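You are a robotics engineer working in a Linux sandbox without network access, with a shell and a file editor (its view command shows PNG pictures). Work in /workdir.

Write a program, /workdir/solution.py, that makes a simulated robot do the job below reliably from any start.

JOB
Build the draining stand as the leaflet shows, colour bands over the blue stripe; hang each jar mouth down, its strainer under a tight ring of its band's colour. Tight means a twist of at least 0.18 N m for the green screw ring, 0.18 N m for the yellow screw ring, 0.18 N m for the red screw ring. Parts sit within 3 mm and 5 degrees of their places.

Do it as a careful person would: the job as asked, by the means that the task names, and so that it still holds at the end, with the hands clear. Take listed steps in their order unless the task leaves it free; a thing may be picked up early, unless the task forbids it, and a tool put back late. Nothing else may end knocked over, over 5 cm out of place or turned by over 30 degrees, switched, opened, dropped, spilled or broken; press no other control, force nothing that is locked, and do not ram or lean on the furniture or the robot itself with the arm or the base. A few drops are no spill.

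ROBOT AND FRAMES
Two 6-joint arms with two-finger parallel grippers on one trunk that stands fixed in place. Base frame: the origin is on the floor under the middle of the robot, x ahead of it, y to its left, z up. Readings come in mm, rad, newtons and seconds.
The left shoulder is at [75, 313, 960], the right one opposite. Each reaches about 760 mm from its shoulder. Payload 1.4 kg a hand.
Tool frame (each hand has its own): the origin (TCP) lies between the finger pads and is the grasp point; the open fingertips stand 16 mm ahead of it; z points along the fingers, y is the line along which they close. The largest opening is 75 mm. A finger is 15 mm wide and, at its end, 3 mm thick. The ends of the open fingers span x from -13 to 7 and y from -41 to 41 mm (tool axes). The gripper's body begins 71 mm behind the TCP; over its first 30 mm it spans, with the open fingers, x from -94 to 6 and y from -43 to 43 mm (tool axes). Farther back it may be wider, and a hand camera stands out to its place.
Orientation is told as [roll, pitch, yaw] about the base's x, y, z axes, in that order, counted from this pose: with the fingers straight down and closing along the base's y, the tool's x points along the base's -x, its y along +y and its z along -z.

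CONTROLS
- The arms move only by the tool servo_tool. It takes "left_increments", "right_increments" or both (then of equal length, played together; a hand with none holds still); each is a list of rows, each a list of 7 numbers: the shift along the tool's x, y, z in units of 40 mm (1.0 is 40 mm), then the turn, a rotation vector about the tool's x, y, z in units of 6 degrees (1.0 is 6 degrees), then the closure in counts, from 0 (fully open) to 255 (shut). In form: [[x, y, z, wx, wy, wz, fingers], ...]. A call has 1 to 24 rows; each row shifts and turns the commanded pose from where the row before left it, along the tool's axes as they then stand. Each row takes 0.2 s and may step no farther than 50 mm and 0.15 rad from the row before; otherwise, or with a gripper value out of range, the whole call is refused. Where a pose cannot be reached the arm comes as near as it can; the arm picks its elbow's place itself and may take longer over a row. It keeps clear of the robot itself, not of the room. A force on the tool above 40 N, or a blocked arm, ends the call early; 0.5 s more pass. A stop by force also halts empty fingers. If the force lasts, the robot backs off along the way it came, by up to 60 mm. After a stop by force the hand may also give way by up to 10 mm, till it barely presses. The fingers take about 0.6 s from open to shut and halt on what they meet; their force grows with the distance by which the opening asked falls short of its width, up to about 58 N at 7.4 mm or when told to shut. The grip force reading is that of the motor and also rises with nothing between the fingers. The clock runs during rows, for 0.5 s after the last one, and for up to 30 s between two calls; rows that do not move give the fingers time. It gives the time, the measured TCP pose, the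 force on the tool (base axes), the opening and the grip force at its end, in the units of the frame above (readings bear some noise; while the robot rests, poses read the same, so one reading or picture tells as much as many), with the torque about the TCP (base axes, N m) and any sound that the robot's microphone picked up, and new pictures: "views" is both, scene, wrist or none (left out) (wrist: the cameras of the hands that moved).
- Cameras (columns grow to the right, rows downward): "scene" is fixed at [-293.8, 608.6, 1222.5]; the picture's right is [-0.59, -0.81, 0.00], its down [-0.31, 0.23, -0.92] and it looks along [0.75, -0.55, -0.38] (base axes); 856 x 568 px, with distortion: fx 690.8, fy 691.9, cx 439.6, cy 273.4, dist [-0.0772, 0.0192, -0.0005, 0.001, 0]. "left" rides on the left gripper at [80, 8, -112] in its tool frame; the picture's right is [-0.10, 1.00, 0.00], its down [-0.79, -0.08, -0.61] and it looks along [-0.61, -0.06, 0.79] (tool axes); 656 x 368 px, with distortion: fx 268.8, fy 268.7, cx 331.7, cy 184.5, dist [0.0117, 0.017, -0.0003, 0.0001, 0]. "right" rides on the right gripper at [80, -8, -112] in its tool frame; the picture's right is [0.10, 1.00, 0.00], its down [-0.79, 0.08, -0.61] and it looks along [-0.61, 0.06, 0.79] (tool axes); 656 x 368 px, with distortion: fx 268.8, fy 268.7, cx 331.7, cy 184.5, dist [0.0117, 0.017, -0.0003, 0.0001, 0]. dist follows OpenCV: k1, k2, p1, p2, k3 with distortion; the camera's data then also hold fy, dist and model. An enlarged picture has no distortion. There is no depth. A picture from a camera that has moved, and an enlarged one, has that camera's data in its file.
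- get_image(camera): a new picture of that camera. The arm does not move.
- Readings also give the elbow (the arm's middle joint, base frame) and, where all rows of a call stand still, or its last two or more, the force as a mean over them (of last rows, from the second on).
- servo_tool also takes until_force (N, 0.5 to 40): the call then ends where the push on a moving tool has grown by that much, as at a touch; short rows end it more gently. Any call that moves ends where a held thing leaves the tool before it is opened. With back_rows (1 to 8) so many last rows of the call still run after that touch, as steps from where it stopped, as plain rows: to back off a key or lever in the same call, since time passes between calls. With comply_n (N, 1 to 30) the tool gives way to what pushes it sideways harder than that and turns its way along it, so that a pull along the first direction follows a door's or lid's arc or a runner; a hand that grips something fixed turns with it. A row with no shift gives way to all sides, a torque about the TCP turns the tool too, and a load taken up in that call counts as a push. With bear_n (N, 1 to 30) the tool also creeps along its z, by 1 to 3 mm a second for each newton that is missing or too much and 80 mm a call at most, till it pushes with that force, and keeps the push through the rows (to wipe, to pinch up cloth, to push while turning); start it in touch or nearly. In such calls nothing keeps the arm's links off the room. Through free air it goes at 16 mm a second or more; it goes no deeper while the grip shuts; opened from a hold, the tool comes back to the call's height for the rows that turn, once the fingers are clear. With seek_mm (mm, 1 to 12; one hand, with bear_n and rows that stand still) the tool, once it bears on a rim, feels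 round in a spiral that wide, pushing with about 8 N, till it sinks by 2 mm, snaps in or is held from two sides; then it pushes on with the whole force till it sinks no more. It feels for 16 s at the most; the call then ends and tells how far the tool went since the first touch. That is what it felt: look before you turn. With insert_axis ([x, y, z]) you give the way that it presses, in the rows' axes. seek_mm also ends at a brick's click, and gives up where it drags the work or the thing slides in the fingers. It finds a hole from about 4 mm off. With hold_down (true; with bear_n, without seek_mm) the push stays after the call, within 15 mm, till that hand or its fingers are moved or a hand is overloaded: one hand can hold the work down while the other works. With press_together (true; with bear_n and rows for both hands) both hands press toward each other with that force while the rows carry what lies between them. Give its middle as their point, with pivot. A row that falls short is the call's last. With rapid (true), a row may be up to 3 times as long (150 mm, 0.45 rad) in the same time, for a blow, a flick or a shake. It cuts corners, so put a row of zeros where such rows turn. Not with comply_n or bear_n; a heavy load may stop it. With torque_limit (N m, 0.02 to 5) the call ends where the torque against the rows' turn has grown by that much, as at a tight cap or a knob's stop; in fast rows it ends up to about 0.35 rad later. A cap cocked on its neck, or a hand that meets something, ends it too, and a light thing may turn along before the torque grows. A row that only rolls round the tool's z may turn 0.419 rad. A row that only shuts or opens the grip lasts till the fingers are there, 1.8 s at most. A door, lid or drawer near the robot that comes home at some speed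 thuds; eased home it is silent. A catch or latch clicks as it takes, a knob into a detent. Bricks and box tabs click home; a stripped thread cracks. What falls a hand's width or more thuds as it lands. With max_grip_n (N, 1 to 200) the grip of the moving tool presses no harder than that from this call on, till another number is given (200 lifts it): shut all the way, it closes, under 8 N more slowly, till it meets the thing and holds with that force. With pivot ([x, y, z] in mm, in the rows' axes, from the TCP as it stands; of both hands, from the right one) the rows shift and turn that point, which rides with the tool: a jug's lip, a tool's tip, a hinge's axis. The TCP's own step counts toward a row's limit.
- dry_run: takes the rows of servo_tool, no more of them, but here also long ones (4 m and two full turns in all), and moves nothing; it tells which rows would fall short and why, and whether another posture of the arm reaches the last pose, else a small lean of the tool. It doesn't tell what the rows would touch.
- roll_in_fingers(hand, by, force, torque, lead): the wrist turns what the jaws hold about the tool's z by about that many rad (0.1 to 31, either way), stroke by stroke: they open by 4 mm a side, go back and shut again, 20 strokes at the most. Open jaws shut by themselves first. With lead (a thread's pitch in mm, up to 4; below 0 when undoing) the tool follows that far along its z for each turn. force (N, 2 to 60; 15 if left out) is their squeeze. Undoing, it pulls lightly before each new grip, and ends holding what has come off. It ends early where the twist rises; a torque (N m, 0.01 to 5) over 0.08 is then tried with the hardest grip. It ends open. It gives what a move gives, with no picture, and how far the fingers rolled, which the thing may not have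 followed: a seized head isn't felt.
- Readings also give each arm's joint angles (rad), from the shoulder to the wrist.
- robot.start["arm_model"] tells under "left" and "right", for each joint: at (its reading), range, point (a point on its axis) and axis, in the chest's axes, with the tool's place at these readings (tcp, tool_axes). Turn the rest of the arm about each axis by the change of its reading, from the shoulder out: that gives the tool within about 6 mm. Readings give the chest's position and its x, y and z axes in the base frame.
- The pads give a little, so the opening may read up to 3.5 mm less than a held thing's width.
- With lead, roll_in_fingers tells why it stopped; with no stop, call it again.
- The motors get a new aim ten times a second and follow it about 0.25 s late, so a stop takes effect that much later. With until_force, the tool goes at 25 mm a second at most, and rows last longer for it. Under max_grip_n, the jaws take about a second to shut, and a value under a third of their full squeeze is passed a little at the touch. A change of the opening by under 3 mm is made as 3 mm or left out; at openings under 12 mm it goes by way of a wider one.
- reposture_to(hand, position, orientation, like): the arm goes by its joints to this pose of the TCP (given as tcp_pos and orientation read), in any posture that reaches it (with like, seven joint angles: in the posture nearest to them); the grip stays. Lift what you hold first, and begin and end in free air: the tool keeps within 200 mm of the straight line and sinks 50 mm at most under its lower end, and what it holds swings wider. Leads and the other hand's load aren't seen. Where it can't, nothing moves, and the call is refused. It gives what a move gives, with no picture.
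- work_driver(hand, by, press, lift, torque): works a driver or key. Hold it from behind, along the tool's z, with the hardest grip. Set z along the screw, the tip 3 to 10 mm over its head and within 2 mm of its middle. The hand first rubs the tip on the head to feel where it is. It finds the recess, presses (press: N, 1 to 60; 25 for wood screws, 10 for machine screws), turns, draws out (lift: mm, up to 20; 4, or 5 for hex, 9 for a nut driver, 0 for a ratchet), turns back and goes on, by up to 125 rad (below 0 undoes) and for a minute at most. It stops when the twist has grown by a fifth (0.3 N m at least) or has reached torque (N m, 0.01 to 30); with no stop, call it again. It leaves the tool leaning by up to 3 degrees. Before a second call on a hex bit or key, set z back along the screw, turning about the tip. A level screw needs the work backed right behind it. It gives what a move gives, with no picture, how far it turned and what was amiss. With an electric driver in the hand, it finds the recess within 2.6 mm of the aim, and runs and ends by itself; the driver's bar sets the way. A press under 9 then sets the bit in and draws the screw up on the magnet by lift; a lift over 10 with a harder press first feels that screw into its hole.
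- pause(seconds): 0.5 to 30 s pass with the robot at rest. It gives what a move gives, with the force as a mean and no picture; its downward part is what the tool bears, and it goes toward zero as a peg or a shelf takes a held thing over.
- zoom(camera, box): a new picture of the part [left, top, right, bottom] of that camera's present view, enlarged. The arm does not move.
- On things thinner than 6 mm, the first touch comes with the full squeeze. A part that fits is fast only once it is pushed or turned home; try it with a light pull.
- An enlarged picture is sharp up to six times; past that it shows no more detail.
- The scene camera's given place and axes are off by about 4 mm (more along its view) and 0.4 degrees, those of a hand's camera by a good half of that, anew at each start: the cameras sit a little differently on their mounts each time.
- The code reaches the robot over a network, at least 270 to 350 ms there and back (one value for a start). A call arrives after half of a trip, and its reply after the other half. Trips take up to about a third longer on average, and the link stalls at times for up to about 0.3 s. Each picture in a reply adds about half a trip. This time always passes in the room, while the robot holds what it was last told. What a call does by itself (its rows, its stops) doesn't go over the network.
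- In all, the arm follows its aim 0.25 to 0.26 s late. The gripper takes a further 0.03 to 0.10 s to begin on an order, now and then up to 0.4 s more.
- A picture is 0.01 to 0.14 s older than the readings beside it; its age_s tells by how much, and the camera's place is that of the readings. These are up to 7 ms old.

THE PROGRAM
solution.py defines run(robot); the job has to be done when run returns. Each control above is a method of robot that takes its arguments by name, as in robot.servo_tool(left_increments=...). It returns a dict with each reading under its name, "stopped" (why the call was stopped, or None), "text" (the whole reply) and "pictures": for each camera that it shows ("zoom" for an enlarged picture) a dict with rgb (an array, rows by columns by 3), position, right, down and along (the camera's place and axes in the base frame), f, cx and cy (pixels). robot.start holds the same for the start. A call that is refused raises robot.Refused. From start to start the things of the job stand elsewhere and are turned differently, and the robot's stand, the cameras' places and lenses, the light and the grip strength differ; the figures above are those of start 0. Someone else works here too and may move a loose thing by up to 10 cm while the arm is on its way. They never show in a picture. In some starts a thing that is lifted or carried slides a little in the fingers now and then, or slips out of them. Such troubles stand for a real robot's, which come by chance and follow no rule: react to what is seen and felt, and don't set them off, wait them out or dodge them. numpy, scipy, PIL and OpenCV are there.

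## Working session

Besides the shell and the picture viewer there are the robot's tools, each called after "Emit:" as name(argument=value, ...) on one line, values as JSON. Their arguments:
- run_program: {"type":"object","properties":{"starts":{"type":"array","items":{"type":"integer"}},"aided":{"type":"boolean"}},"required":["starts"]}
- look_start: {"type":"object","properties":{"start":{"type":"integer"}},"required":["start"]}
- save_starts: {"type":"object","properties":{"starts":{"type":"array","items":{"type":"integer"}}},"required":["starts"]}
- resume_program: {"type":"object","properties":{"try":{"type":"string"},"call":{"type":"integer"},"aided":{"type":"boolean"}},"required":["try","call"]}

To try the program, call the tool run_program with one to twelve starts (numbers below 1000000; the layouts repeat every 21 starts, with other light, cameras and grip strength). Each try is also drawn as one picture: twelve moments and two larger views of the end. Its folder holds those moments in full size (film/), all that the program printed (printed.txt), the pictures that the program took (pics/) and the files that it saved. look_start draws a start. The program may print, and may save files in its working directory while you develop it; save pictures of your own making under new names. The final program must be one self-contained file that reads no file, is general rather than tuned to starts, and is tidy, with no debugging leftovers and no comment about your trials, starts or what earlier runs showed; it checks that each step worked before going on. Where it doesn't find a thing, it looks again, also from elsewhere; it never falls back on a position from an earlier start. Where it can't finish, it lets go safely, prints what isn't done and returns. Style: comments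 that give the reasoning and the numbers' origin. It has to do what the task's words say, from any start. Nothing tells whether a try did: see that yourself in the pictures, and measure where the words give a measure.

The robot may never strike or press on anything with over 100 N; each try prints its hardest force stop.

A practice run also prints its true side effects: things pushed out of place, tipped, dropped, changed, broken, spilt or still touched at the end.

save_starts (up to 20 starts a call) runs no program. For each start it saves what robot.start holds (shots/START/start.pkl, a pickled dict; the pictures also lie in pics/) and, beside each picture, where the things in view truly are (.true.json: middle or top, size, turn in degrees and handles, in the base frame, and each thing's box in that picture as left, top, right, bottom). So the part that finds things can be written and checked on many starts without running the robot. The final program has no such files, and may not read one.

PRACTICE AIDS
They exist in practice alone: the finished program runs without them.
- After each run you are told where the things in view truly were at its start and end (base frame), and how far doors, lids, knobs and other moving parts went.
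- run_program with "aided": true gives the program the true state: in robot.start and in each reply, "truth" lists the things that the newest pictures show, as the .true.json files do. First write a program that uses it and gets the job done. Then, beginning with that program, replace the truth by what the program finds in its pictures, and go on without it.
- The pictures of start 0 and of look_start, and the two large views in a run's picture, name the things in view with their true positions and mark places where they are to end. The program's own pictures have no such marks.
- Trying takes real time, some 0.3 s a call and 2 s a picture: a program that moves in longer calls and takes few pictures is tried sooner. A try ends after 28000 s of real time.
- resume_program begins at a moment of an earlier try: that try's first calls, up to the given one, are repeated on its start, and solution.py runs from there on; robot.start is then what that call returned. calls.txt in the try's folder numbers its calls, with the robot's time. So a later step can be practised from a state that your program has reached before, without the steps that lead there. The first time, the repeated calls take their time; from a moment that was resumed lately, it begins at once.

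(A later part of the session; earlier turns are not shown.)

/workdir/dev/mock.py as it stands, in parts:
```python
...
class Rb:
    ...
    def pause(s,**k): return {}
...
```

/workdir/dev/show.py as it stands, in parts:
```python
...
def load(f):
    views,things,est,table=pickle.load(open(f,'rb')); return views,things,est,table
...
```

View /workdir/view/a.png

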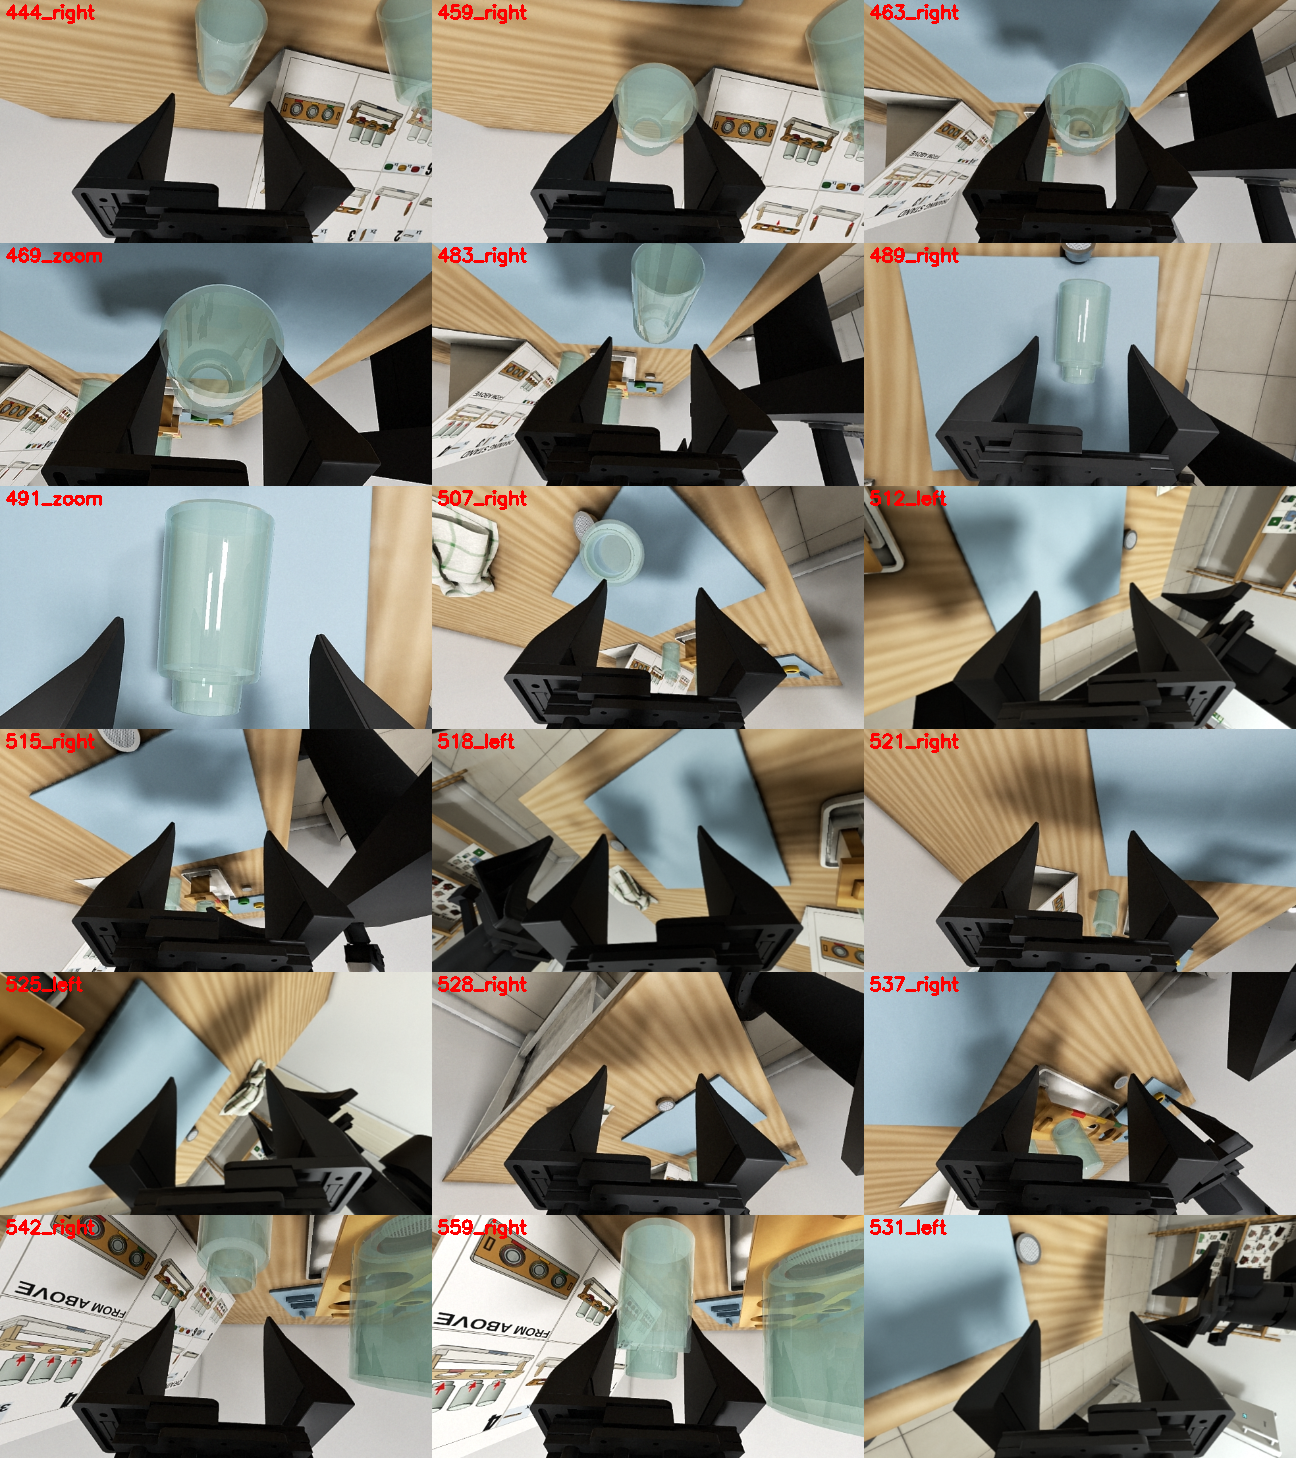

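```bash
cd /workdir; cat dev/src/92_searching.py dev/src/85_motion.py
```

```text
# ----------------------------------------------------------------------------------------------------------------
# Getting over mishaps, and looking for what has been moved, dropped or not yet seen.
# ----------------------------------------------------------------------------------------------------------------

NEARBY = 170.0  # a thing may be moved by 100 mm, and one that falls bounces about as far
DISTRICTS = np.c_[tuple(grid((380, 640), (-520, -260, 0, 260, 520), (TABLE,)))]  # with NEARBY, they cover all in reach
HINT = 0.18  # the agreement from which a doubtful find is worth a closer look


class Searcher(Handler):
    def views_of(self, marks, distances, enlarged=False, across=None):
        """Two views of the marks, by free hands as far as there are any. Both look across the given direction, or else
        the second looks across the first."""
        arms = sorted(self.arms.values(), key=lambda arm: (bool(arm.held), norm(marks.mean(0) - FOOT[arm.hand])))
        views, sight = [], across
        for arm in arms + arms[:1] * 2 + arms[1:]:
            other = self.other(arm)
            busy = [other.balls(other.angles, other.width, True)]
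            angles = vantage(arm, marks, self.things, busy, self.random, distances, sight)
            if angles is not None and len(views) < 2:
                if not arm.held:
                    self.fingers(arm, WIDEST)
                if self.reach(arm, angles) or self.park(other) and self.reach(arm, angles):
                    views += self.look([arm], marks if enlarged else None)
                    if across is None:
                        sight = unit(marks.mean(0) - (arm.tool() @ arm.lens)[:3, 3])
        return views

    def seek(self, kind, colour, views, area, known):
        """Takes a closer look at whatever in the views, besides the known things, might be the one that is wanted.
        Returns it, or None."""
        for hint, guess in find(kind, colour, views, self.table, known, area, 3):
            if hint > HINT:
                corners = carry(guess.pose, guess.shape.corners)
                close = self.views_of(np.vstack([corners + 1.5 * d for d in MARGINS]), (170, 330), True)
                spot = guess.pose[:2, 3] + np.array([[-25], [25]])
                fits = find(kind, colour, close, self.table, known, spot) if close else []
                self.trace("seek", kind, hint, guess.pose[:3, 3], [(m, t.pose[:3, 3]) for m, t in fits], views + close)
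                if fits and convincing(*fits[0]):
                    return self.orient(fits[0][1], views + close)
        return None

    def orient(self, thing, views):
        """Turns a bar's frame so that its bands lie toward -y, and a dish's so that its stripe does. A wall that is
        near the robot shows only to a camera that is brought in front of it."""
        if thing.kind == "bar":
            self.holes = read_bands(thing, views)
        elif thing.kind == "dish":
            others = [other for other in self.things if other.kind != "dish"]
            evidence, near = stripe_evidence(thing, views, others), -np.sign(thing.pose[:3, 1] @ thing.pose[:3, 3])
            for side in (near, -near, near):
                if evidence.max() < 0.7:
                    close = self.views_of(long_wall(thing, side), (170, 330), True, thing.pose[:3, 0])
                    evidence += stripe_evidence(thing, close, others)
                    self.trace("stripe", evidence)
            if np.ptp(evidence) < 0.3:
                raise Mishap("the dish's stripe can't be seen")
            thing.pose = thing.pose @ turn(2, np.pi * evidence.argmax())
        return thing

    def hunt(self, kind, colour, places, known):
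        """Looks for a thing round each of the places in turn. Returns it, or None."""
        for place in places:
            views = self.views_of(circle(0.6 * NEARBY, TABLE, 8)[:, :3] + place * [1, 1, 0], (280, 460))
            thing = views and self.seek(kind, colour, views, place[:2] + np.array([[-NEARBY], [NEARBY]]), known)
            if thing:
                return thing
        return None

    def find_again(self, thing):
        """Looks for a thing, first round its last place, which the arms keep clear of meanwhile. If it stays lost it
        is forgotten, with all that was fitted to it."""
        whole, last = [thing] + [part for part in self.things if part.base is thing], thing.pose[:3, 3]
        places = [last, *DISTRICTS[np.argsort(norm(DISTRICTS - last))[:4]]]
        found = self.hunt(thing.kind, thing.colour, places, self.besides(*whole))
        if found:
            thing.base, uncertainty = None, uncertainty_of(found, self.besides(*whole))
            self.relocate(thing, found.pose, None, uncertainty)
        elif thing.kind != "dish":  # it can't have gone far, and is only hard to see with the stand on it
            for part in whole:
                self.estimate.remove(part)

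    def retreat(self, arm):
        """Draws a hand out of a tight place: upward or back along its fingers, whichever is freer."""
        def room(way):
            angles = arm.angles_for(pose(tool[:3, 3] + np.outer((0, 0.25, 0.6, 1), way), tool[:3, :3]))
            least = gaps(arm, np.nan_to_num(angles), arm.width, self.things, True).min(-1)
            return np.where(leeway(angles) > -3 * DEG, least, -99)

        tool = arm.tool()
        way = max((RISE * UP, -RISE * tool[:3, 2]), key=lambda way: room(way).sum())
        if room(way)[0] < ROOM and room(way).min() > -99:
            self.nudge(arm, way, 8)

    def make_safe(self):
        """Stops pushing, sorts out which hand still holds what and draws both back. Returns what has slipped out."""
        self.note(self.robot.pause(seconds=1))
        arms, dropped = self.arms.values(), []
        for thing in {arm.held for arm in arms} - {None}:
            holders = [arm for arm in arms if arm.held is thing and arm.holding()]
            if not holders:
                self.relocate(thing, pose([*thing.place()[:2, 3], TABLE], thing.place()[:3, :3]), None, LOOSE)
                dropped.append(thing)
            elif thing.holder not in holders:
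                self.relocate(thing, inverse(holders[0].tool()) @ thing.place(), holders[0], IN_HAND)
        for arm in arms:
            self.relax(arm)
            if arm.held and arm.held.holder is not arm:
                arm.held = None
        for arm in sorted(arms, key=lambda arm: bool(arm.held)):
            if not arm.held and arm.closure == 255:
                self.fingers(arm, arm.width + 14)
            self.retreat(arm)
        return dropped

    def recover(self, mishap, repeated):
        """Makes sure of all that a mishap has put in doubt. If it keeps happening, the grip may be to blame."""
        for thing in self.make_safe():
            self.find_again(thing)
        for arm in self.arms.values():
            if arm.held:
                self.examine(arm)
        if repeated or isinstance(mishap, Stuck):
            self.free_hands()
        thing = mishap.thing if isinstance(mishap, Lost) else None
        if thing in self.things and not thing.holder and (isinstance(mishap, Misjudged) or not self.still_there(thing)):
            if thing.base and not self.still_there(thing.base):  # it may have gone along with what it is fitted to
                self.find_again(thing.base)
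                if thing not in self.things or self.still_there(thing):
                    return
            self.find_again(thing)

    def still_there(self, thing):
        try:
            self.recognise(thing, self.views_of(carry(thing.pose, thing.shape.corners), (170, 330)))
        except Lost:
            return False
        return True


# ----------------------------------------------------------------------------------------------------------------
# Moving. The joints are soft, about 0.4 N for each mm that the aim leads the tool, and they stick. So the aim is
# kept track of, each move is corrected by the readings, and a push is simply an aim that lies beyond the touch.
# ----------------------------------------------------------------------------------------------------------------

TRAILING = 22.0  # mm; in free air a hand comes to rest within 15 mm of its aim, even with a load


class Mishap(Exception):
    """Something didn't go as planned; the step is begun again from what can then be seen."""


class Body:
    """Both arms with their cameras."""

    def __init__(self, robot):
        self.robot, self.reply = robot, robot.start
        self.arms = {hand: Arm(hand, robot.start) for hand in HANDS}

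    def other(self, arm):
        return self.arms[HANDS[1 - HANDS.index(arm.hand)]]

    def note(self, reply):
        self.reply = reply
        for hand, arm in self.arms.items():
            arm.angles, arm.width = read_angles(reply, hand), reply[hand + "_grip_width"]
            arm.force = np.array(reply.get(hand + "_mean force", reply[hand + "_ft_force"]))
            arm.torque = np.array(reply[hand + "_torque"])

    def play(self, aims, **options):
        """Leads each arm through its list of aims, a row for each. Returns why it was stopped, if it was."""
        rows = {}
        for arm, path in aims.items():
            tools = links(np.vstack([arm.aim, path]))[3]
            if np.isnan(tools).any():
                raise Mishap("the way leads out of the arm's reach")
            steps = inverse(tools[:-1]) @ tools[1:]
            rows[arm] = np.c_[steps[:, :3, 3] / 40, rotation_vector(steps[:, :3, :3]) / (6 * DEG),
                              np.full(len(steps), arm.closure)]
        for part in np.array_split(np.arange(len(path)), -(-len(path) // 24)):
            increments = {arm.hand + "_increments": rows[arm][part].tolist() for arm in rows}
            self.note(self.robot.servo_tool(**increments, **options))
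            stopped = self.reply["stopped"]
            # After a stop, and after a row that has fallen short, the robot takes the pose it has reached for its aim.
            short = [arm for arm in aims if any(key.startswith(arm.hand + " hand out of reach") for key in self.reply)]
            for arm in aims:
                arm.aim = arm.angles.copy() if stopped or arm in short else np.array(aims[arm][part[-1]])
            for arm in short:
                if path_length(np.array([arm.angles, aims[arm][-1]]))[0] > TRAILING:
                    arm.shyness = min(arm.shyness + 10, 30)
                    stopped = stopped or f"the robot has held its {arm.hand} arm back"
            if stopped or short:
                return stopped
        return None

    def move(self, aims):
        """Plays rows that nothing should stop."""
        stopped = self.play(aims)
        if stopped:
            raise Mishap(stopped)

    def follow(self, ways):
        """Takes each arm along the corners of its way, gently at both ends. An empty hand goes at up to 200 mm a second,
        and a full one at 120, so that what slips out of it isn't thrown."""
        dense, lengths = {}, {}
        for arm, corners in ways.items():
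            corners = np.vstack([arm.aim, corners])
            dense[arm] = np.vstack([corners[:1]] + [np.linspace(a, b, 25)[1:] for a, b in zip(corners, corners[1:])])
            lengths[arm] = np.r_[0, np.cumsum(path_length(dense[arm]) + 1e-6)]
            arm.wobble = np.zeros(6)
        longest = max(length[-1] for length in lengths.values())
        marks, stride = [0.0], 24 if any(arm.held for arm in ways) else 40
        while marks[-1] < longest:
            marks.append(marks[-1] + min(stride, 10 + 0.7 * marks[-1], 4 + 0.45 * (longest - marks[-1])))
        shares = np.minimum(np.array(marks[1:]) / longest, 1)
        self.move({arm: np.c_[tuple(np.interp(shares * lengths[arm][-1], lengths[arm], a) for a in dense[arm].T)]
                   for arm in ways})
        for arm in ways:
            self.check_free(arm)

    def check_free(self, arm):
        """The arms are too soft to be stopped by force in time. A hand that trails its aim by far has met something."""
        if path_length(np.array([arm.aim, arm.angles]))[0] > TRAILING:
            raise Mishap(f"the {arm.hand} hand has met something")

    def line_to(self, arm, change, step):
        """Aims that shift the tool along a straight line, and turn it if the change has six numbers."""
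        change = np.r_[change, np.zeros(6 - len(change))]
        count = int(max(norm(change[:3]), 150 * norm(change[3:])) / step) + 1
        angles = arm.angles_for(nudged(arm.tool(), np.linspace(0, 1, count + 1)[:, None] * change))
        return arm.aim + angles[1:] - angles[0]

    def nudge(self, arm, change, step=12.0):
        """Goes along a straight line, as far as the arm's reach allows."""
        aims = self.line_to(arm, change, step)
        aims = aims[np.minimum.accumulate(leeway(aims)) > min(leeway(arm.aim), 0) - 3 * DEG]
        if not len(aims):
            raise Mishap("the way leads out of the arm's reach")
        self.move({arm: aims})

    def glide(self, arm, T, within=1.0, point=(0, 0, 0), height=0.6):
        """Goes straight to a pose through free air, and corrects till this point of the tool reads within so many mm
        of its place; an error in height counts by the given share."""
        for attempt in range(6):
            now = arm.tool()
            change = difference(now, T)
            miss = (T - now)[:3] @ np.r_[point, 1]
            if max(norm(miss * [1, 1, height]), 80 * norm(change[3:])) < within:
                break
            aims = self.line_to(arm, change * (np.array([1, 1, height, 0.5, 0.5, 0.5]) if attempt else 1), 12)
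            # A joint only moves once its aim leads by its sticking. Making up half of that keeps it from hunting.
            way = np.tanh((aims[-1] - arm.aim) / (0.08 * DEG))
            aims += 0.5 * np.abs(way) * (STICKING * way - (arm.aim - arm.angles))
            self.move({arm: np.vstack([aims, aims[-1]])})
            self.check_free(arm)

    def relax(self, arm):
        """Takes the aim back to where the tool is, so that it no longer pushes."""
        lead = path_length(np.array([arm.aim, arm.angles]))[0]
        self.move({arm: np.linspace(arm.aim, arm.angles, 2 + int(lead / 10))[1:]})

    def fingers(self, arm, width):
        """Opens to a width, or shuts with all the force at 0."""
        closure = float(np.clip(round(255 * (1 - width / WIDEST)), 0, 255))
        if closure != arm.closure:
            arm.closure = closure
            self.move({arm: [arm.aim]})

    def stances(self):
        return {hand: Stance(arm) for hand, arm in self.arms.items()}

    def look(self, arms, around=None):
        """New views from the arms' cameras, enlarged round the given points if there are any."""
        self.note(self.robot.pause(seconds=0.5))  # an arm creeps on for a moment after a move
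        stances, views = self.stances(), []
        for arm in arms:
            if around is None:
                picture = self.robot.get_image(camera=arm.hand)["pictures"][arm.hand]
            else:
                whole = View(arm.first_picture, arm.hand, stances)
                pixels = np.clip(whole.project(around), 0, whole.size)
                half = np.minimum(np.maximum(np.ptp(pixels, axis=0) / 2 + 10, whole.size / 12), whole.size / 2)
                middle = np.clip((pixels.min(0) + pixels.max(0)) / 2, half, whole.size - half)
                box = np.r_[middle - half, middle + half].round().astype(int).tolist()
                picture = self.robot.zoom(camera=arm.hand, box=box)["pictures"]["zoom"]
            views.append(View(picture, arm.hand, stances))
        return views
```

```bash
cd /workdir; cat dev/src/40_arm.py; cat dev/stub.py; cat dev/build.py; sed -n 444,462p runs/034_start160/calls.txt
```

```text
# ----------------------------------------------------------------------------------------------------------------
# Where the hands truly are. The readings come from the motors, so they miss the joints' zero errors, how the arm
# stands on its foot, how it bends under its own weight and the play in its gears. The pictures tell these.
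# ----------------------------------------------------------------------------------------------------------------

ZEROS, STAND, MOUNT, BEND = slice(0, 6), slice(6, 12), slice(12, 18), slice(18, 24)
# What to expect of them, and within how much: the hand is 2 to 6 degrees and some mm off, the camera's mount 2 mm
# and 0.2 degrees. The bend is in rad for each metre of the hand's lever; light wrists give most.
USUAL_ERRORS = np.r_[np.zeros(18), np.array([0, 1.6, -0.6, 4.7, 8.5, 0]) * DEG]
ERROR_SPREAD = np.r_[np.array([0.7, 1, 1, 3, 2.5, 4]) * DEG, 10, 6, 8, np.array([0.4, 1.2, 0.3]) * DEG,
                     2.2, 2.2, 2.2, [0.25 * DEG] * 3, np.array([0.01, 0.6, 0.7, 1, 2.5, 0.01]) * DEG]
PLAY = np.array([0.1, 0.02, 0.02, 0.0, 0.05, 0.05]) * DEG  # how far each link trails its motor
STICKING = np.array([0.12, 0.25, 0.1, 0.1, 0.14, 0.13]) * DEG  # how far each motor trails its aim
STIFFNESS = np.array([80, 90, 90, 9, 10, 10.0])  # N m for each rad by which a motor is kept from its aim
WOBBLE_SPREAD = np.r_[[0.6] * 3, [0.12 * DEG] * 3]  # what all of this leaves unexplained in any one posture


class Arm:
    """What is known of one arm: its errors, what it was last told and what it last read."""

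    def __init__(self, hand, start):
        self.hand, self.errors = hand, USUAL_ERRORS.copy()
        self.angles = read_angles(start, hand)
        self.aim = self.angles.copy()
        self.closure, self.width = 0.0, start[hand + "_grip_width"]
        self.first_picture = start["pictures"][hand]
        self.lens = inverse(read_pose(start, hand)) @ camera_pose(self.first_picture)
        self.held, self.held_width = None, 0.0
        self.white = np.zeros(3)
        self.wobble = np.zeros(6)
        self.shyness = 0.0  # mm that it keeps from the robot beyond the usual, as it has been held back before
        self.force, self.torque = np.zeros(3), np.zeros(3)

    def frames(self, angles, errors=None):
        """Where the links truly are at these readings."""
        e = self.errors if errors is None else errors
        foot = nudged(pose(FOOT[self.hand]), e[..., STAND])
        return [foot @ F for F in links(angles + e[..., ZEROS] + e[..., BEND] * levers(angles))]

    def tool_at(self, angles):
        return self.frames(angles)[3]

    def angles_for(self, T):
        """The readings at which the tool truly is at T."""
        foot = nudged(pose(FOOT[self.hand]), self.errors[STAND])
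        angles = solve_angles(inverse(foot) @ T) - self.errors[ZEROS]
        return angles - self.errors[BEND] * levers(angles)

    def link_angles(self):
        """The readings, less the play: a link trails its motor on the side away from where the motor pulls."""
        return self.angles - PLAY * np.tanh((self.aim - self.angles) / 0.002)

    def tool(self):
        return nudged(self.tool_at(self.link_angles()), self.wobble)

    def holding(self):
        """Whether the fingers are shut on the width that they should be; their pads give by up to 3.5 mm."""
        return self.closure == 255 and self.held_width - 4.5 < self.width < self.held_width + 3

    def balls(self, angles, width, loaded=False):
        """Centres and radii of balls that fill the arm, from the shoulder out, then its hand and what that holds."""
        *frames, tool = self.frames(angles)
        sets = [(carry(F, balls[:, :3]), balls[:, 3]) for F, balls in zip(frames, LINK_BALLS)] + [hand_balls(tool, width)]
        if loaded and self.held:
            points = carry(self.held.pose, self.held.shape.filling())
            sets.append((carry(tool, points), np.ones(len(points))))
        return np.concatenate([centres for centres, _ in sets], -2), np.concatenate([radii for _, radii in sets])


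def lead_for(angles, force, point=(0, 0, 0)):
    """How far beyond the angles the aims must lie for a point of the tool to push with this force (N) and no other."""
    ahead = (links(angles[..., None, :] + 1e-3 * np.eye(6))[3] - links(angles)[3][..., None, :, :]) @ np.r_[point, 1]
    return (ahead[..., :3] * force[..., None, :]).sum(-1) / STIFFNESS


class Stance:
    """An arm at the moment of a picture, with the wobble that it had just then."""

    def __init__(self, arm):
        self.arm, self.angles, self.width = arm, arm.link_angles(), arm.width
        self.wobble = np.zeros(6)
        self.balls = arm.balls(self.angles, self.width)
        self.own_hand = hand_shape(self.width, 3.0)
        self.update()

    def update(self):
        """Works out the tool's pose, and how it changes with the arm's errors and the wobble."""
        step = 1e-5
        errors = self.arm.errors + np.vstack([np.zeros(len(ERROR_SPREAD)), step * np.eye(len(ERROR_SPREAD))])
        tools = nudged(self.arm.frames(self.angles, errors)[3], self.wobble)
        cameras = tools @ self.arm.lens @ nudged(np.eye(4), errors[:, MOUNT])
        self.tool, self.camera = tools[0], cameras[0]
        self.tool_slope = np.c_[difference(tools[0], tools[1:]).T / step, np.eye(6)]
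        self.camera_slope = np.c_[difference(cameras[0], cameras[1:]).T / step,
                                  moved_to(self.camera[:3, 3] - self.tool[:3, 3])]


def moved_to(lever):
    """Turns a small change of pose at one point of a body into that at the point lever away from it."""
    M = np.eye(6)
    M[:3, 3:] = cross(np.eye(3), lever).T
    return M


def camera_pose(picture):
    axes = Rotation.from_matrix(np.array([picture["right"], picture["down"], picture["along"]]).T).as_matrix()
    return pose(picture["position"], axes)

import sys; sys.path.insert(0,'/workdir/dev'); import devrun
def run(robot): devrun.main(robot)
"""writes the self-contained /workdir/solution.py from src/"""
import glob,re,ast,sys
HEAD=open('/workdir/dev/head.txt').read()
parts=[open(f).read().strip('\n') for f in sorted(glob.glob('/workdir/dev/src/*.py'))]
s=HEAD+'\n'+'\n\n\n'.join(parts)+'\n'
s=s.replace('    def trace(self, *what):\n        pass\n\n','')
s=re.sub(r'^ *self\.trace\(.*\)\n','',s,flags=re.M)
s=re.sub(r'^ *thing\.merit = merit\n','',s,flags=re.M)
assert 'trace' not in s
ast.parse(s)
open(sys.argv[1] if sys.argv[1:] else '/workdir/solution.py','w').write(s)
print(len(s.split('\n')),'lines; longest',max(map(len,s.split('\n'))))
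444 753.0 s get_image
445 754.9 s pause
446 755.2 s zoom
447 756.9 s servo_tool
448 758.7 s servo_tool
449 760.0 s servo_tool
450 761.7 s servo_tool
451 764.8 s servo_tool
452 766.6 s pause
453 767.4 s servo_tool
454 769.2 s pause
455 770.3 s servo_tool
456 771.3 s servo_tool
457 772.6 s servo_tool
458 774.1 s servo_tool
459 777.8 s servo_tool
460 779.1 s pause
461 779.5 s get_image
462 781.1 s servo_tool
```

```bash
cd /workdir; python -c "
import json,glob
import numpy as np
for n in ('483_right','489_right','507_right','512_left','515_right'):
    j=json.load(open('runs/034_start160/pics/%s.json'%n)); print(n,{k:(np.round(v,2).tolist() if not isinstance(v,(str,dict)) else v) for k,v in j.items() if k in('position','along','down','age_s','time')})
"; cp runs/034_start160/pics/507_right.png view/b.png; ls runs/034_start160/film
```

```text
483_right {'position': [427.1, -442.6, 881.4], 'down': [-0.03, 0.3, 0.95], 'along': [-0.08, 0.95, -0.3], 'age_s': 0.12}
489_right {'position': [421.2, -280.1, 979.3], 'down': [-0.08, 0.99, 0.12], 'along': [-0.06, 0.11, -0.99], 'age_s': 0.12}
507_right {'position': [264.1, -417.8, 946.7], 'down': [0.37, 0.44, 0.82], 'along': [0.6, 0.56, -0.57], 'age_s': 0.09}
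512_left {'position': [496.1, -85.1, 999.0], 'down': [-0.87, 0.24, 0.43], 'along': [-0.49, -0.56, -0.67], 'age_s': 0.11}
515_right {'position': [327.4, -463.1, 948.0], 'down': [0.21, 0.5, 0.84], 'along': [0.2, 0.82, -0.54], 'age_s': 0.1}
00_0s.png
01_55s.png
02_135s.png
03_212s.png
04_328s.png
05_503s.png
06_695s.png
07_950s.png
08_1175s.png
09_1451s.png
10_1696s.png
11_2039s.png
```

View /workdir/runs/034_start160/pics/507_right.png

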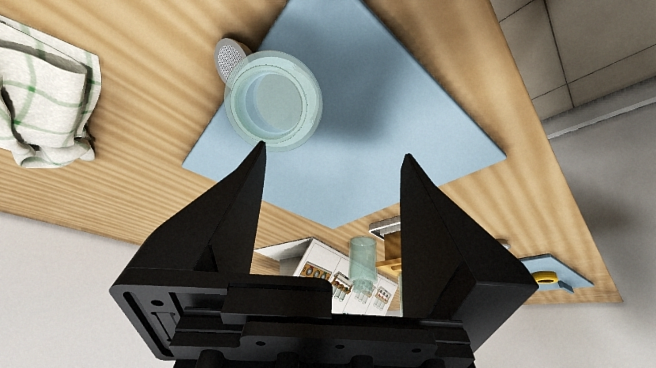

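```bash
cd /workdir; cat > solution.py <<'E'
from PIL import Image
def show(r,tag):
    print(tag, r.get('text','')[:900] if isinstance(r.get('text'),str) else '')
    for t in r.get('truth',[]) or []:
        s=str(t)
        if 'jar' in s: print('   ',s[:300])
def run(robot):
    show(robot.start,'start')
    for cam in ('right','scene'):
        r=robot.get_image(camera=cam); show(r,cam)
    r=robot.pause(seconds=3); show(r,'pause')
    for cam in ('right','scene'):
        r=robot.get_image(camera=cam); show(r,cam)
E
```

```text
(no output)
```

Emit:
resume_program(try="034_start160", call=454, aided=true)

```text
start 160: the program ran to its end; ended at 775 s after 5 calls; force stops 0; side effects: none; picture: runs/035_start160/film.png
truly, at the start (base frame, mm): drip dish middle [492.0, 85.0, 746.0], turned -91.0 degrees; holed bar middle [449.0, 485.0, 765.0], turned 7.0 degrees; stand leg middle [552.0, 388.0, 785.0], turned -83.0 degrees; stand leg middle [560.0, 328.0, 785.0], turned -83.0 degrees; sprouting jar middle [666.0, -142.0, 763.0], turned 92.0 degrees; mesh strainer middle [387.0, 144.0, 741.0], turned 55.0 degrees; sprouting jar middle [407.0, -238.0, 796.0], turned 132.0 degrees; mesh strainer middle [339.0, -34.0, 741.0], turned 66.0 degrees; sprouting jar middle [597.0, 1.0, 786.0], turned -5.0 degrees; mesh strainer middle [424.0, -386.0, 749.0], turned -72.0 degrees; green screw ring middle [418.0, 275.0, 753.0], turned 98.0 degrees; yellow screw ring middle [364.0, 364.0, 753.0], turned -83.0 degrees; red screw ring middle [453.0, 375.0, 753.0], turned -83.0 degrees; draining stand parts board middle [461.0, -240.0, 740.0], turned -84.0 degrees; draining stand parts board middle [459.0, 406.0, 748.0], turned -83.0 degrees
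truly, at the end (base frame, mm): drip dish middle [492.0, 85.0, 746.0], turned -91.0 degrees; holed bar middle [493.0, 85.0, 811.0], turned -91.0 degrees; stand leg middle [494.0, 209.0, 780.0], turned -91.0 degrees; stand leg middle [490.0, -39.0, 780.0], turned -91.0 degrees; sprouting jar middle [410.0, -334.0, 796.0], turned 124.0 degrees; mesh strainer middle [387.0, 144.0, 741.0], turned 55.0 degrees; sprouting jar middle [493.0, 10.0, 848.0], turned -56.0 degrees; mesh strainer middle [493.0, 10.0, 801.0], turned -67.0 degrees; mesh strainer middle [424.0, -386.0, 748.0], turned -72.0 degrees; green screw ring middle [418.0, 275.0, 753.0], turned 98.0 degrees; yellow screw ring middle [364.0, 364.0, 753.0], turned -83.0 degrees; red screw ring middle [493.0, 10.0, 800.0], turned -41.0 degrees; draining stand parts board middle [461.0, -240.0, 740.0], turned -84.0 degrees; napkin middle [631.0, -493.0, 757.0], its own corners [[739.0, -496.0, 741.0], [641.0, -458.0, 735.0], [521.0, -468.0, 736.0], [611.0, -552.0, 736.0]], 16% lying open; draining stand parts board middle [459.0, 406.0, 748.0], turned -83.0 degrees
aw': -5.0, 'tilt': 0, 'foot_top_z': [735.0, 837.0]}
right taken
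    {'name': 'sprouting jar', 'centre': [410.0, -334.0, 796.0], 'size': [56.0, 56.0, 102.0], 'yaw': 124.0, 'tilt': 0, 'foot_top_z': [745.0, 847.0]}
    {'name': 'sprouting jar', 'centre': [493.0, 10.0, 848.0], 'size': [56.0, 56.0, 102.0], 'yaw': -56.0, 'tilt': 180, 'foot_top_z': [797.0, 899.0]}
    {'name': 'sprouting jar', 'centre': [597.0, 1.0, 786.0], 'size': [56.0, 56.0, 102.0], 'yaw': -5.0, 'tilt': 0, 'foot_top_z': [735.0, 837.0]}
scene taken
    {'name': 'sprouting jar', 'centre': [410.0, -334.0, 796.0], 'size': [56.0, 56.0, 102.0], 'yaw': 124.0, 'tilt': 0, 'foot_top_z': [745.0, 847.0]}
    {'name': 'sprouting jar', 'centre': [493.0, 10.0, 848.0], 'size': [56.0, 56.0, 102.0], 'yaw': -56.0, 'tilt': 180, 'foot_top_z': [797.0, 899.0]}
pause time: 774.1
left_tcp_pos: [165.2, 449.0, 970.8]
left_orientation: [-0.005, -0.264, 0.955]
left_ft_force: [0.7, -0.2, -0.1]
left_mean force: [0.18, 0.4, 0.27]
left_torque: [0.03, -0.02, 0.0]
left_grip_width: 66.3
left_gripper_force: 0.1
left_joint angles: [-0.958, -0.428, 0.0, 2.182, 1.124, 1.566, -0.003]
left_elbow: [9.0, 227.1, 1199.9]
right_tcp_pos: [412.0, -271.9, 837.8]
right_orientation: [0.012, 0.562, 1.583]
right_ft_force: [0.4, 0.8, 0.1]
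right_mean force: [0.35, 0.17, 0.0]
right_torque: [0.04, 0.02, 0.02]
right_grip_width: 0.0
right_gripper_force: 40.5
right_joint angles: [0.412, 0.7, 0.0, 1.676, 1.019, 2.077, -1.101]
right_elbow: [234.0, -224.1, 1162.0]
chest position: [0.0, -0.1, 959.9]
chest axes: [[1.0, 0.0, 0.0], [0.0, 1.0, 0.0], [0.0, 0.0, 1.0]]
    {'name': 'sprouting jar', 'centre': [410.0, -334.0, 796.0], 'size': [56.0, 56.0, 102.0], 'yaw': 124.0, 'tilt': 0, 'foot_top_z': [745.0, 847.0]}
    {'name': 'sprouting jar', 'centre': [493.0, 10.0, 848.0], 'size': [56.0, 56.0, 102.0], 'yaw': -56.0, 'tilt': 180, 'foot_top_z': [797.0, 899.0]}
right taken
    {'name': 'sprouting jar', 'centre': [410.0, -334.0, 796.0], 'size': [56.0, 56.0, 102.0], 'yaw': 124.0, 'tilt': 0, 'foot_top_z': [745.0, 847.0]}
    {'name': 'sprouting jar', 'centre': [493.0, 10.0, 848.0], 'size': [56.0, 56.0, 102.0], 'yaw': -56.0, 'tilt': 180, 'foot_top_z': [797.0, 899.0]}
scene taken
    {'name': 'sprouting jar', 'centre': [410.0, -334.0, 796.0], 'size': [56.0, 56.0, 102.0], 'yaw': 124.0, 'tilt': 0, 'foot_top_z': [745.0, 847.0]}
    {'name': 'sprouting jar', 'centre': [493.0, 10.0, 848.0], 'size': [56.0, 56.0, 102.0], 'yaw': -56.0, 'tilt': 180, 'foot_top_z': [797.0, 899.0]}
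```

```bash
cd /workdir; cp dev/final_v2.py solution.py; cat dev/src/80_planning.py
```

```text
# ----------------------------------------------------------------------------------------------------------------
# Planning: ways to hold a part, postures that reach it and paths that keep clear of everything.
# ----------------------------------------------------------------------------------------------------------------

TRUNK, UNKNOWN = Thing("trunk", np.eye(4)), Thing("unknown", pose(TABLE * UP))
RISE = 65.0  # the hand comes down from this high, which brings the finger tips over a standing jar
FAR = 45.0  # gaps wider than this aren't worked out
ROOM = 28.0  # kept on the way: the arm cuts corners by up to 15 mm and hangs up to 10 mm low
BRINK = 60.0  # nothing is put down or worked on nearer than this to the table's edge
GUARD = 20.0  # the robot holds an arm back that comes this near to an arm
PARKED = {"left": np.array([55, -25, 125, 65, 0, 0]) * DEG, "right": np.array([-55, -25, 125, 65, 0, 0]) * DEG}


class Grips:
    """Ways to hold a part: the tool's pose in the part's frame, the width between the pads, the opening on the way
    in, and a cost for those that hold it less well or are awkward. They may use up slack degrees of the joints'
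    margins, and half as many mm of the gaps."""

    def __init__(self, kind, poses, widths, openings, costs, slack=0.0):
        self.kind, self.poses, self.widths, self.openings, self.costs = kind, poses, widths, openings, costs
        self.slack = slack

    def __getitem__(self, which):
        return Grips(self.kind, self.poses[which], self.widths[which], self.openings[which], self.costs[which], self.slack)

    def __len__(self):
        return len(self.costs)

    def cost(self):
        return self.costs.min(initial=np.inf)

    def best(self):
        return self[self.costs.argmin()]


def pinches(kind, *places):
    """Each place is (point, the axis along which the fingers close, width, how far toward the tips the point lies,
    the fingers' room a side on the way in, cost). The hand may come from any side about the closing axis."""
    rows = []
    for point, axis, width, depth, room, cost in places:
        for flip, tilt in itertools.product((0,) if SHAPES[kind].round else (0, np.pi), np.arange(0, 360, 6) * DEG):
            closing = turn(2, flip + np.pi / 2 * (axis == 0))
            # The narrow end of a finger is centred on x = 2.
            T = pose(point, DOWN) @ closing @ turn(1, tilt) @ pose((-2, 0, -depth))
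            rows.append((T, width, min(width + 2 * room, WIDEST), cost))
    grips = Grips(kind, *map(np.array, zip(*rows)))
    centres, radii = hand_balls(grips.poses, grips.openings)
    return grips[(SHAPES[kind].distance(centres) - radii).min(-1) > 2.5]


BODY_PINCHES = [((0, 0, z), 1, 2 * JAR_RADIUS, 2, 9.5, 0) for z in (15, -8, -30)]
GRIPS = {
    "leg": pinches("leg", ((0, 0, 16), 0, 10, 4, 10, 0), ((0, 0, -22), 0, 10, 6, 10, 0.3),
                   ((0, 0, 12), 1, 50, 13.5, 8, 0.8), ((0, 0, 12), 1, 50, 15.5, 8, 1.2)),
    # The bar is too wide for the hand, so it is taken by a web between two holes, or by the rail beside one.
    "bar": pinches("bar", *[((x, 0, 0), 0, 27, depth, 13, cost) for x in (-37, 37) for depth, cost in ((9, 0), (15, 1))],
                   *[((0, y, 0), 1, 13.5, depth, 13, cost) for y in (-30.5, 30.5) for depth, cost in ((9, 0.3), (15, 1))]),
    "ring": pinches("ring", ((0, 0, 0), 1, 46, 12, 8, 0), ((0, 0, 2), 1, 46, 12, 8, 0.2)),
    # Only the very tips hold a strainer's flange, so that they stay above the jar's rim until the plug is in.
    "strainer": pinches("strainer", ((0, 0, 5.5), 1, 38, 13, 8, 0), ((0, 0, -2), 1, 32, 12, 9, 1)),
    "jar": pinches("jar", *BODY_PINCHES, ((0, 0, 44), 1, 2 * NECK_RADIUS, 10, 8, 0.4)),
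    "capped jar": pinches("capped jar", *BODY_PINCHES, ((0, 0, RING_HOME), 1, 46, 12, 8, 0.3)),
}


def grip_in_use(arm):
    """The grip that the arm has now, as a set of one. It is always a little off the one that was planned, which is
    no reason to give the plan up."""
    opening = min(arm.held_width + 12, WIDEST)
    return Grips(arm.held.kind, inverse(arm.held.pose)[None], *np.array([[arm.held_width], [opening], [0.0]]), slack=4)


def twins(kind, T, step=10):
    """The poses in which a part looks just as it does at T."""
    spins = np.arange(0, 360, step if SHAPES[kind].round else 180 if kind == "leg" else 360)
    return T @ turn(2, spins * DEG)


def ball_gaps(a, b):
    """The least gap between two sets of balls."""
    (centres_a, radii_a), (centres_b, radii_b) = a, b
    squares = ((centres_a ** 2).sum(-1)[..., :, None] + (centres_b ** 2).sum(-1)[..., None, :]
               - 2 * centres_a @ np.swapaxes(centres_b, -1, -2))
    return (np.sqrt(np.abs(squares)) - radii_a[:, None] - radii_b).min((-1, -2))


def gaps(arm, angles, widths, things, loaded=False):
    """For each posture, the gaps to the table, to the arm's own upper part, to the trunk and to each thing."""
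    centres, radii = arm.balls(angles, widths, loaded)
    upper, hand = len(LINK_BALLS[0]), sum(map(len, LINK_BALLS))
    radii = radii + 3 * (radii > 12)  # the bulky parts are known less well than the fingers
    found = [(centres[..., 2] - radii).min(-1) - TABLE,
             ball_gaps((centres[:, :upper], radii[:upper]), (centres[:, hand::3], radii[hand::3])) - GUARD - arm.shyness]
    centres, radii = centres[:, upper - 1:], np.broadcast_to(radii[upper - 1:], centres[:, upper - 1:, 0].shape)
    for thing in [TRUNK] + [thing for thing in things if thing.holder is not arm]:
        points, bulk = local(thing.place(), centres), radii + arm.shyness * (thing is TRUNK)
        corners = thing.shape.corners
        near = np.maximum(points - corners.max(0), corners.min(0) - points).max(-1) < bulk + FAR
        gap = np.full(near.shape, FAR)
        gap[near] = thing.shape.distance(points[near]) - bulk[near]
        found.append(gap.min(-1))
    return np.minimum(np.stack(found, -1), FAR)


def usable(arm, grips, T, things, rise=RISE):
    """Those of the grips with which the arm can come straight down to a part at T from rise mm above, and go back up.
    Each is turned to its handiest twin, and what is awkward about it is added to its cost."""
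    spins, things = twins(grips.kind, np.eye(4)), things + [Thing(grips.kind, T)]
    tools = T @ spins[:, None] @ grips.poses
    at = np.nonzero(tools[..., 2, 2] < 0.35)
    centres, radii = hand_balls(tools[at], grips.openings[at[1]])
    least_gap, least_room = 0.8 - grips.slack / 2, -grips.slack * DEG
    keep = ((centres[..., 2] - radii).min(-1) - TABLE > least_gap) & (leeway(arm.angles_for(tools[at])) > least_room)
    at = at[0][keep], at[1][keep]
    cost = 0.4 * (1 + tools[at][:, 2, 2])
    for height in (0, rise, rise / 2, rise / 5):
        angles = arm.angles_for(shifted(tools[at], height * UP))
        room = leeway(angles)
        gap = np.vstack([gaps(arm, np.nan_to_num(angles[i:i + 200]), grips.openings[at[1][i:i + 200]], things)
                         for i in range(0, max(len(angles), 1), 200)])
        cost += 0.3 * ramp(room, 15 * DEG, 0) + 0.5 * np.exp(-np.maximum(gap, 0) / 4).sum(-1)
        keep = (room > least_room) & (gap.min(-1) > least_gap + 7 * (height == rise))
        at, cost = (at[0][keep], at[1][keep]), cost[keep]
    costs = np.full(tools.shape[:2], np.inf)
    costs[at] = cost
    poses, costs = spins[costs.argmin(0)] @ grips.poses, grips.costs + costs.min(0)
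    return Grips(grips.kind, poses, grips.widths, grips.openings, costs, grips.slack)[np.isfinite(costs)]


def free_spots(table, things, taker, giver, radius, apart=50):
    """Places, so many mm apart, where one arm can put a part of this radius down for the other, best first. At 340 mm
    from its foot an arm stands upright over a part with the most room in all its joints. Well inside the table's
    edge, a part that tips over or slips out stays on the table."""
    spots = np.c_[tuple(grid(np.arange(200, 620, 15), np.arange(-600, 601, 15), (0,)))]
    spots[:, 2] = ground(things, spots)
    inside = -table.distance(spots)
    room = inside - BRINK
    for thing in [TRUNK] + things:
        if thing.holder is None:
            corners = carry(thing.pose, thing.shape.corners)
            away = Convex([(x, y, z) for x, y, _ in corners for z in (-1e4, 1e4)]).distance(spots)
            # The hand's bulk begins 45 mm up, so low things may be nearer than tall ones, or the dish that gets tall.
            low = corners[:, 2].max() < TABLE + 45 and thing.kind != "dish"
            if thing.kind == "board":
                room = np.minimum(room, np.abs(away) - min(radius, 50) - 5)
            else:
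                room = np.minimum(room, away + 55 * low - 65 - 0.7 * radius)
    out = {arm: norm((spots - FOOT[arm.hand])[:, :2]) for arm in (taker, giver)}
    worth = (np.minimum(room, 35) / 60 + np.minimum(inside, 160) / 120 - np.abs(out[taker] - 340) / 120
             - np.maximum(out[giver] - 400, 0) / 150)
    worth[room < 0] = -np.inf
    found = []
    while np.isfinite(worth.max()):
        found.append(spots[worth.argmax()])
        worth[norm(spots - found[-1]) < apart] = -np.inf
    return found


def plan_handover(giver, taker, grips, things, random, roll=0.0):
    """The giver's posture and the taker's grip for passing a part on in the air, or None. The taker comes in along
    its fingers; the giver can still roll by so much, and leaves along its own."""
    part = giver.held
    spins = twins(part.kind, np.eye(4), 15)
    which = np.tile(np.arange(len(grips)), len(spins))
    poses = (spins[:, None] @ grips.poses).reshape(-1, 4, 4)
    rolls = turn(2, np.linspace(0, roll, 1 + int(roll / 0.7)))
    centres, radii = hand_balls(inverse(part.pose) @ rolls, grip_in_use(giver).openings[0])
    givers_hand = centres.reshape(-1, 3), np.tile(radii, len(rolls))
    room = np.full(len(poses), FAR)
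    for back, i in itertools.product((0, 15, 40), range(0, len(poses), 50)):
        some = slice(i, i + 50)
        centres, radii = hand_balls(poses[some] @ pose(-back * UP), grips.openings[which[some]])
        room[some] = np.minimum(room[some], ball_gaps((centres, radii), givers_hand))
        room[some][(part.shape.distance(centres) - radii).min(-1) < 2] = 0
    free = np.flatnonzero(room > 5)
    if not len(free):
        return None
    tools = pose(random.uniform((280, -130, 900), (520, 130, 1100), (12000, 3)), Rotation.random(12000, random).as_matrix())
    moves = np.vstack([rolls, pose(-RISE * UP) @ rolls[[0, -1]]])
    ease = leeway(giver.angles_for(tools[:, None] @ moves)).min(-1)
    pick, grip = random.choice(np.flatnonzero(ease > 0), 20000), random.choice(free, 20000)
    takes = tools[pick] @ part.pose @ poses[grip]
    ease = np.min([ease[pick]] + [leeway(taker.angles_for(takes @ T)) for T in (np.eye(4), pose(-RISE * UP))], 0)
    cost = (grips.costs[which[grip]] + 2 * ramp(ease, 20 * DEG, 0) + 2 * ramp(room[grip], 40, 0)
            + (tools[pick, 2, 3] - TABLE) / 500 + 0.5 * ramp(tools[pick, 0, 3], 400, 280))  # low, and well over the table
    for i in np.argsort(np.where(ease > 0, cost, np.inf))[:min(200, (ease > 0).sum())]:
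        gives = giver.angles_for(tools[pick[i]] @ moves)
        comes = taker.angles_for(takes[i] @ np.array([np.eye(4), pose(-RISE * UP)]))
        others = [thing for thing in things if thing is not part]
        if min(gaps(giver, gives, WIDEST, things, True).min(), gaps(taker, comes, WIDEST, others).min()) > ROOM:
            centres, radii = taker.balls(comes[0], WIDEST)
            if ball_gaps(giver.balls(gives, WIDEST), (centres[radii > 30], radii[radii > 30])).min() > 40:
                chosen = grips[which[grip[i]]]
                chosen.poses = poses[grip[i]]
                return gives[0], chosen
    return None


def path_length(angles):
    """How far the hand travels over each step; a turn counts as the way of a point 300 mm from it."""
    tools = links(angles)[3]
    steps = difference(tools[:-1], tools[1:])
    return np.maximum(norm(steps[:, :3]), 300 * norm(steps[:, 3:]))


def plan_path(arm, goal, things, other, random):
    """Corners of a path in joint space from the arm's posture to the goal; None if there is none. Of all the straight
    pieces between some handy postures, only those on the shortest way so far are checked."""
    others_balls = other.balls(other.angles, other.width)

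    def slack(angles):
        apart = ball_gaps(arm.balls(angles, arm.width, True), others_balls) - GUARD - arm.shyness
        return np.minimum(gaps(arm, angles, arm.width, things, True).min(-1), apart)

    ends = np.array([arm.angles, goal])
    end_slack, end_tools = slack(ends), links(ends)[3]

    def clear(angles):
        away = norm(links(angles)[3][:, None, :3, 3] - end_tools[:, :3, 3])
        return slack(angles) > np.minimum(ROOM, (end_slack - 2 + 0.25 * away).min(-1))

    lifted = [solve_angles(shifted(end_tools, height * UP)) for height in (40, 90)]
    leaning = [ends + np.array([0, -2, 1, 0, 0, 0]) * k * DEG for k in (4, 9, 16)]
    mixed = ends[0] + random.uniform(-0.2, 1.2, (60, 6)) * (goal - ends[0]) + random.normal(0, 0.25, (60, 6))
    nodes = np.vstack([*lifted, *leaning, mixed - np.array([0, 0.3, 0, 0, 0, 0]), PARKED[arm.hand]])
    nodes = nodes[leeway(nodes) > 0]
    nodes = np.vstack([ends, nodes[clear(nodes)]])
    lengths = norm((nodes[:, None] - nodes) * [3, 3, 2.5, 1.5, 1.2, 0.8]) + 0.15
    checked = set()
    while len(checked) < 400:
        before = dijkstra(lengths, indices=1, return_predecessors=True)[1]
        if before[0] < 0:
            break
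        way = [0]
        while way[-1] != 1:
            way.append(before[way[-1]])
        for a, b in zip(way, way[1:]):
            if (a, b) not in checked:
                checked.add((a, b))
                if not clear(np.linspace(nodes[a], nodes[b], 3 + int(lengths[a, b] * 12))).all():
                    lengths[a, b] = lengths[b, a] = np.inf
                    break
        else:
            return nodes[way]
    return None


def vantage(arm, marks, things, busy, random, distances, across):
    """A posture from which the arm's camera sees the marks well, or None. It keeps clear of the other arm in each of
    its busy postures, and looks across the given line of sight if it can."""
    count, middle = 12000, marks.mean(0)
    heading, dip = random.uniform(0, 2 * np.pi, count), random.uniform(15, 80, count) * DEG
    distance = random.uniform(*distances, count)
    # The marks should show 15 degrees above the picture's middle, where the fingers are out of the way.
    cameras = (pose(middle) @ turn(2, heading) @ turn(1, np.pi / 2 + dip) @ pose(-distance[:, None] * UP)
               @ turn(2, random.uniform(0, 2 * np.pi, count)) @ turn(0, -15 * DEG))
    angles = arm.angles_for(cameras @ inverse(arm.lens))
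    worth = -distance / 150 - np.abs(dip - 45 * DEG) - 0.1 * norm(angles - arm.angles)
    if across is not None:
        worth += 1.5 * norm(cross(unit(middle - cameras[:, :3, 3]), across))
    reachable, free = np.flatnonzero(leeway(angles) > 3 * DEG), []
    for some in np.array_split(reachable[np.argsort(-worth[reachable])], 1 + len(reachable) // 200):
        if len(some) and len(free) < 40:
            room = gaps(arm, angles[some], WIDEST, things + [UNKNOWN], True).min(-1)
            for balls in busy:
                room = np.minimum(room, ball_gaps(arm.balls(angles[some], WIDEST, True), balls) - GUARD - arm.shyness - 5)
            free += some[room > ROOM][:40].tolist()
    for i in free:
        eye = cameras[i, :3, 3]
        hidden = [thing.shape.hides(local(thing.place(), eye), local(thing.place(), marks), 3) for thing in things]
        worth[i] -= 4 * np.any(hidden + [behind(balls, eye, marks) for balls in busy], 0).mean()
    return angles[max(free, key=lambda i: worth[i])] if free else None
```

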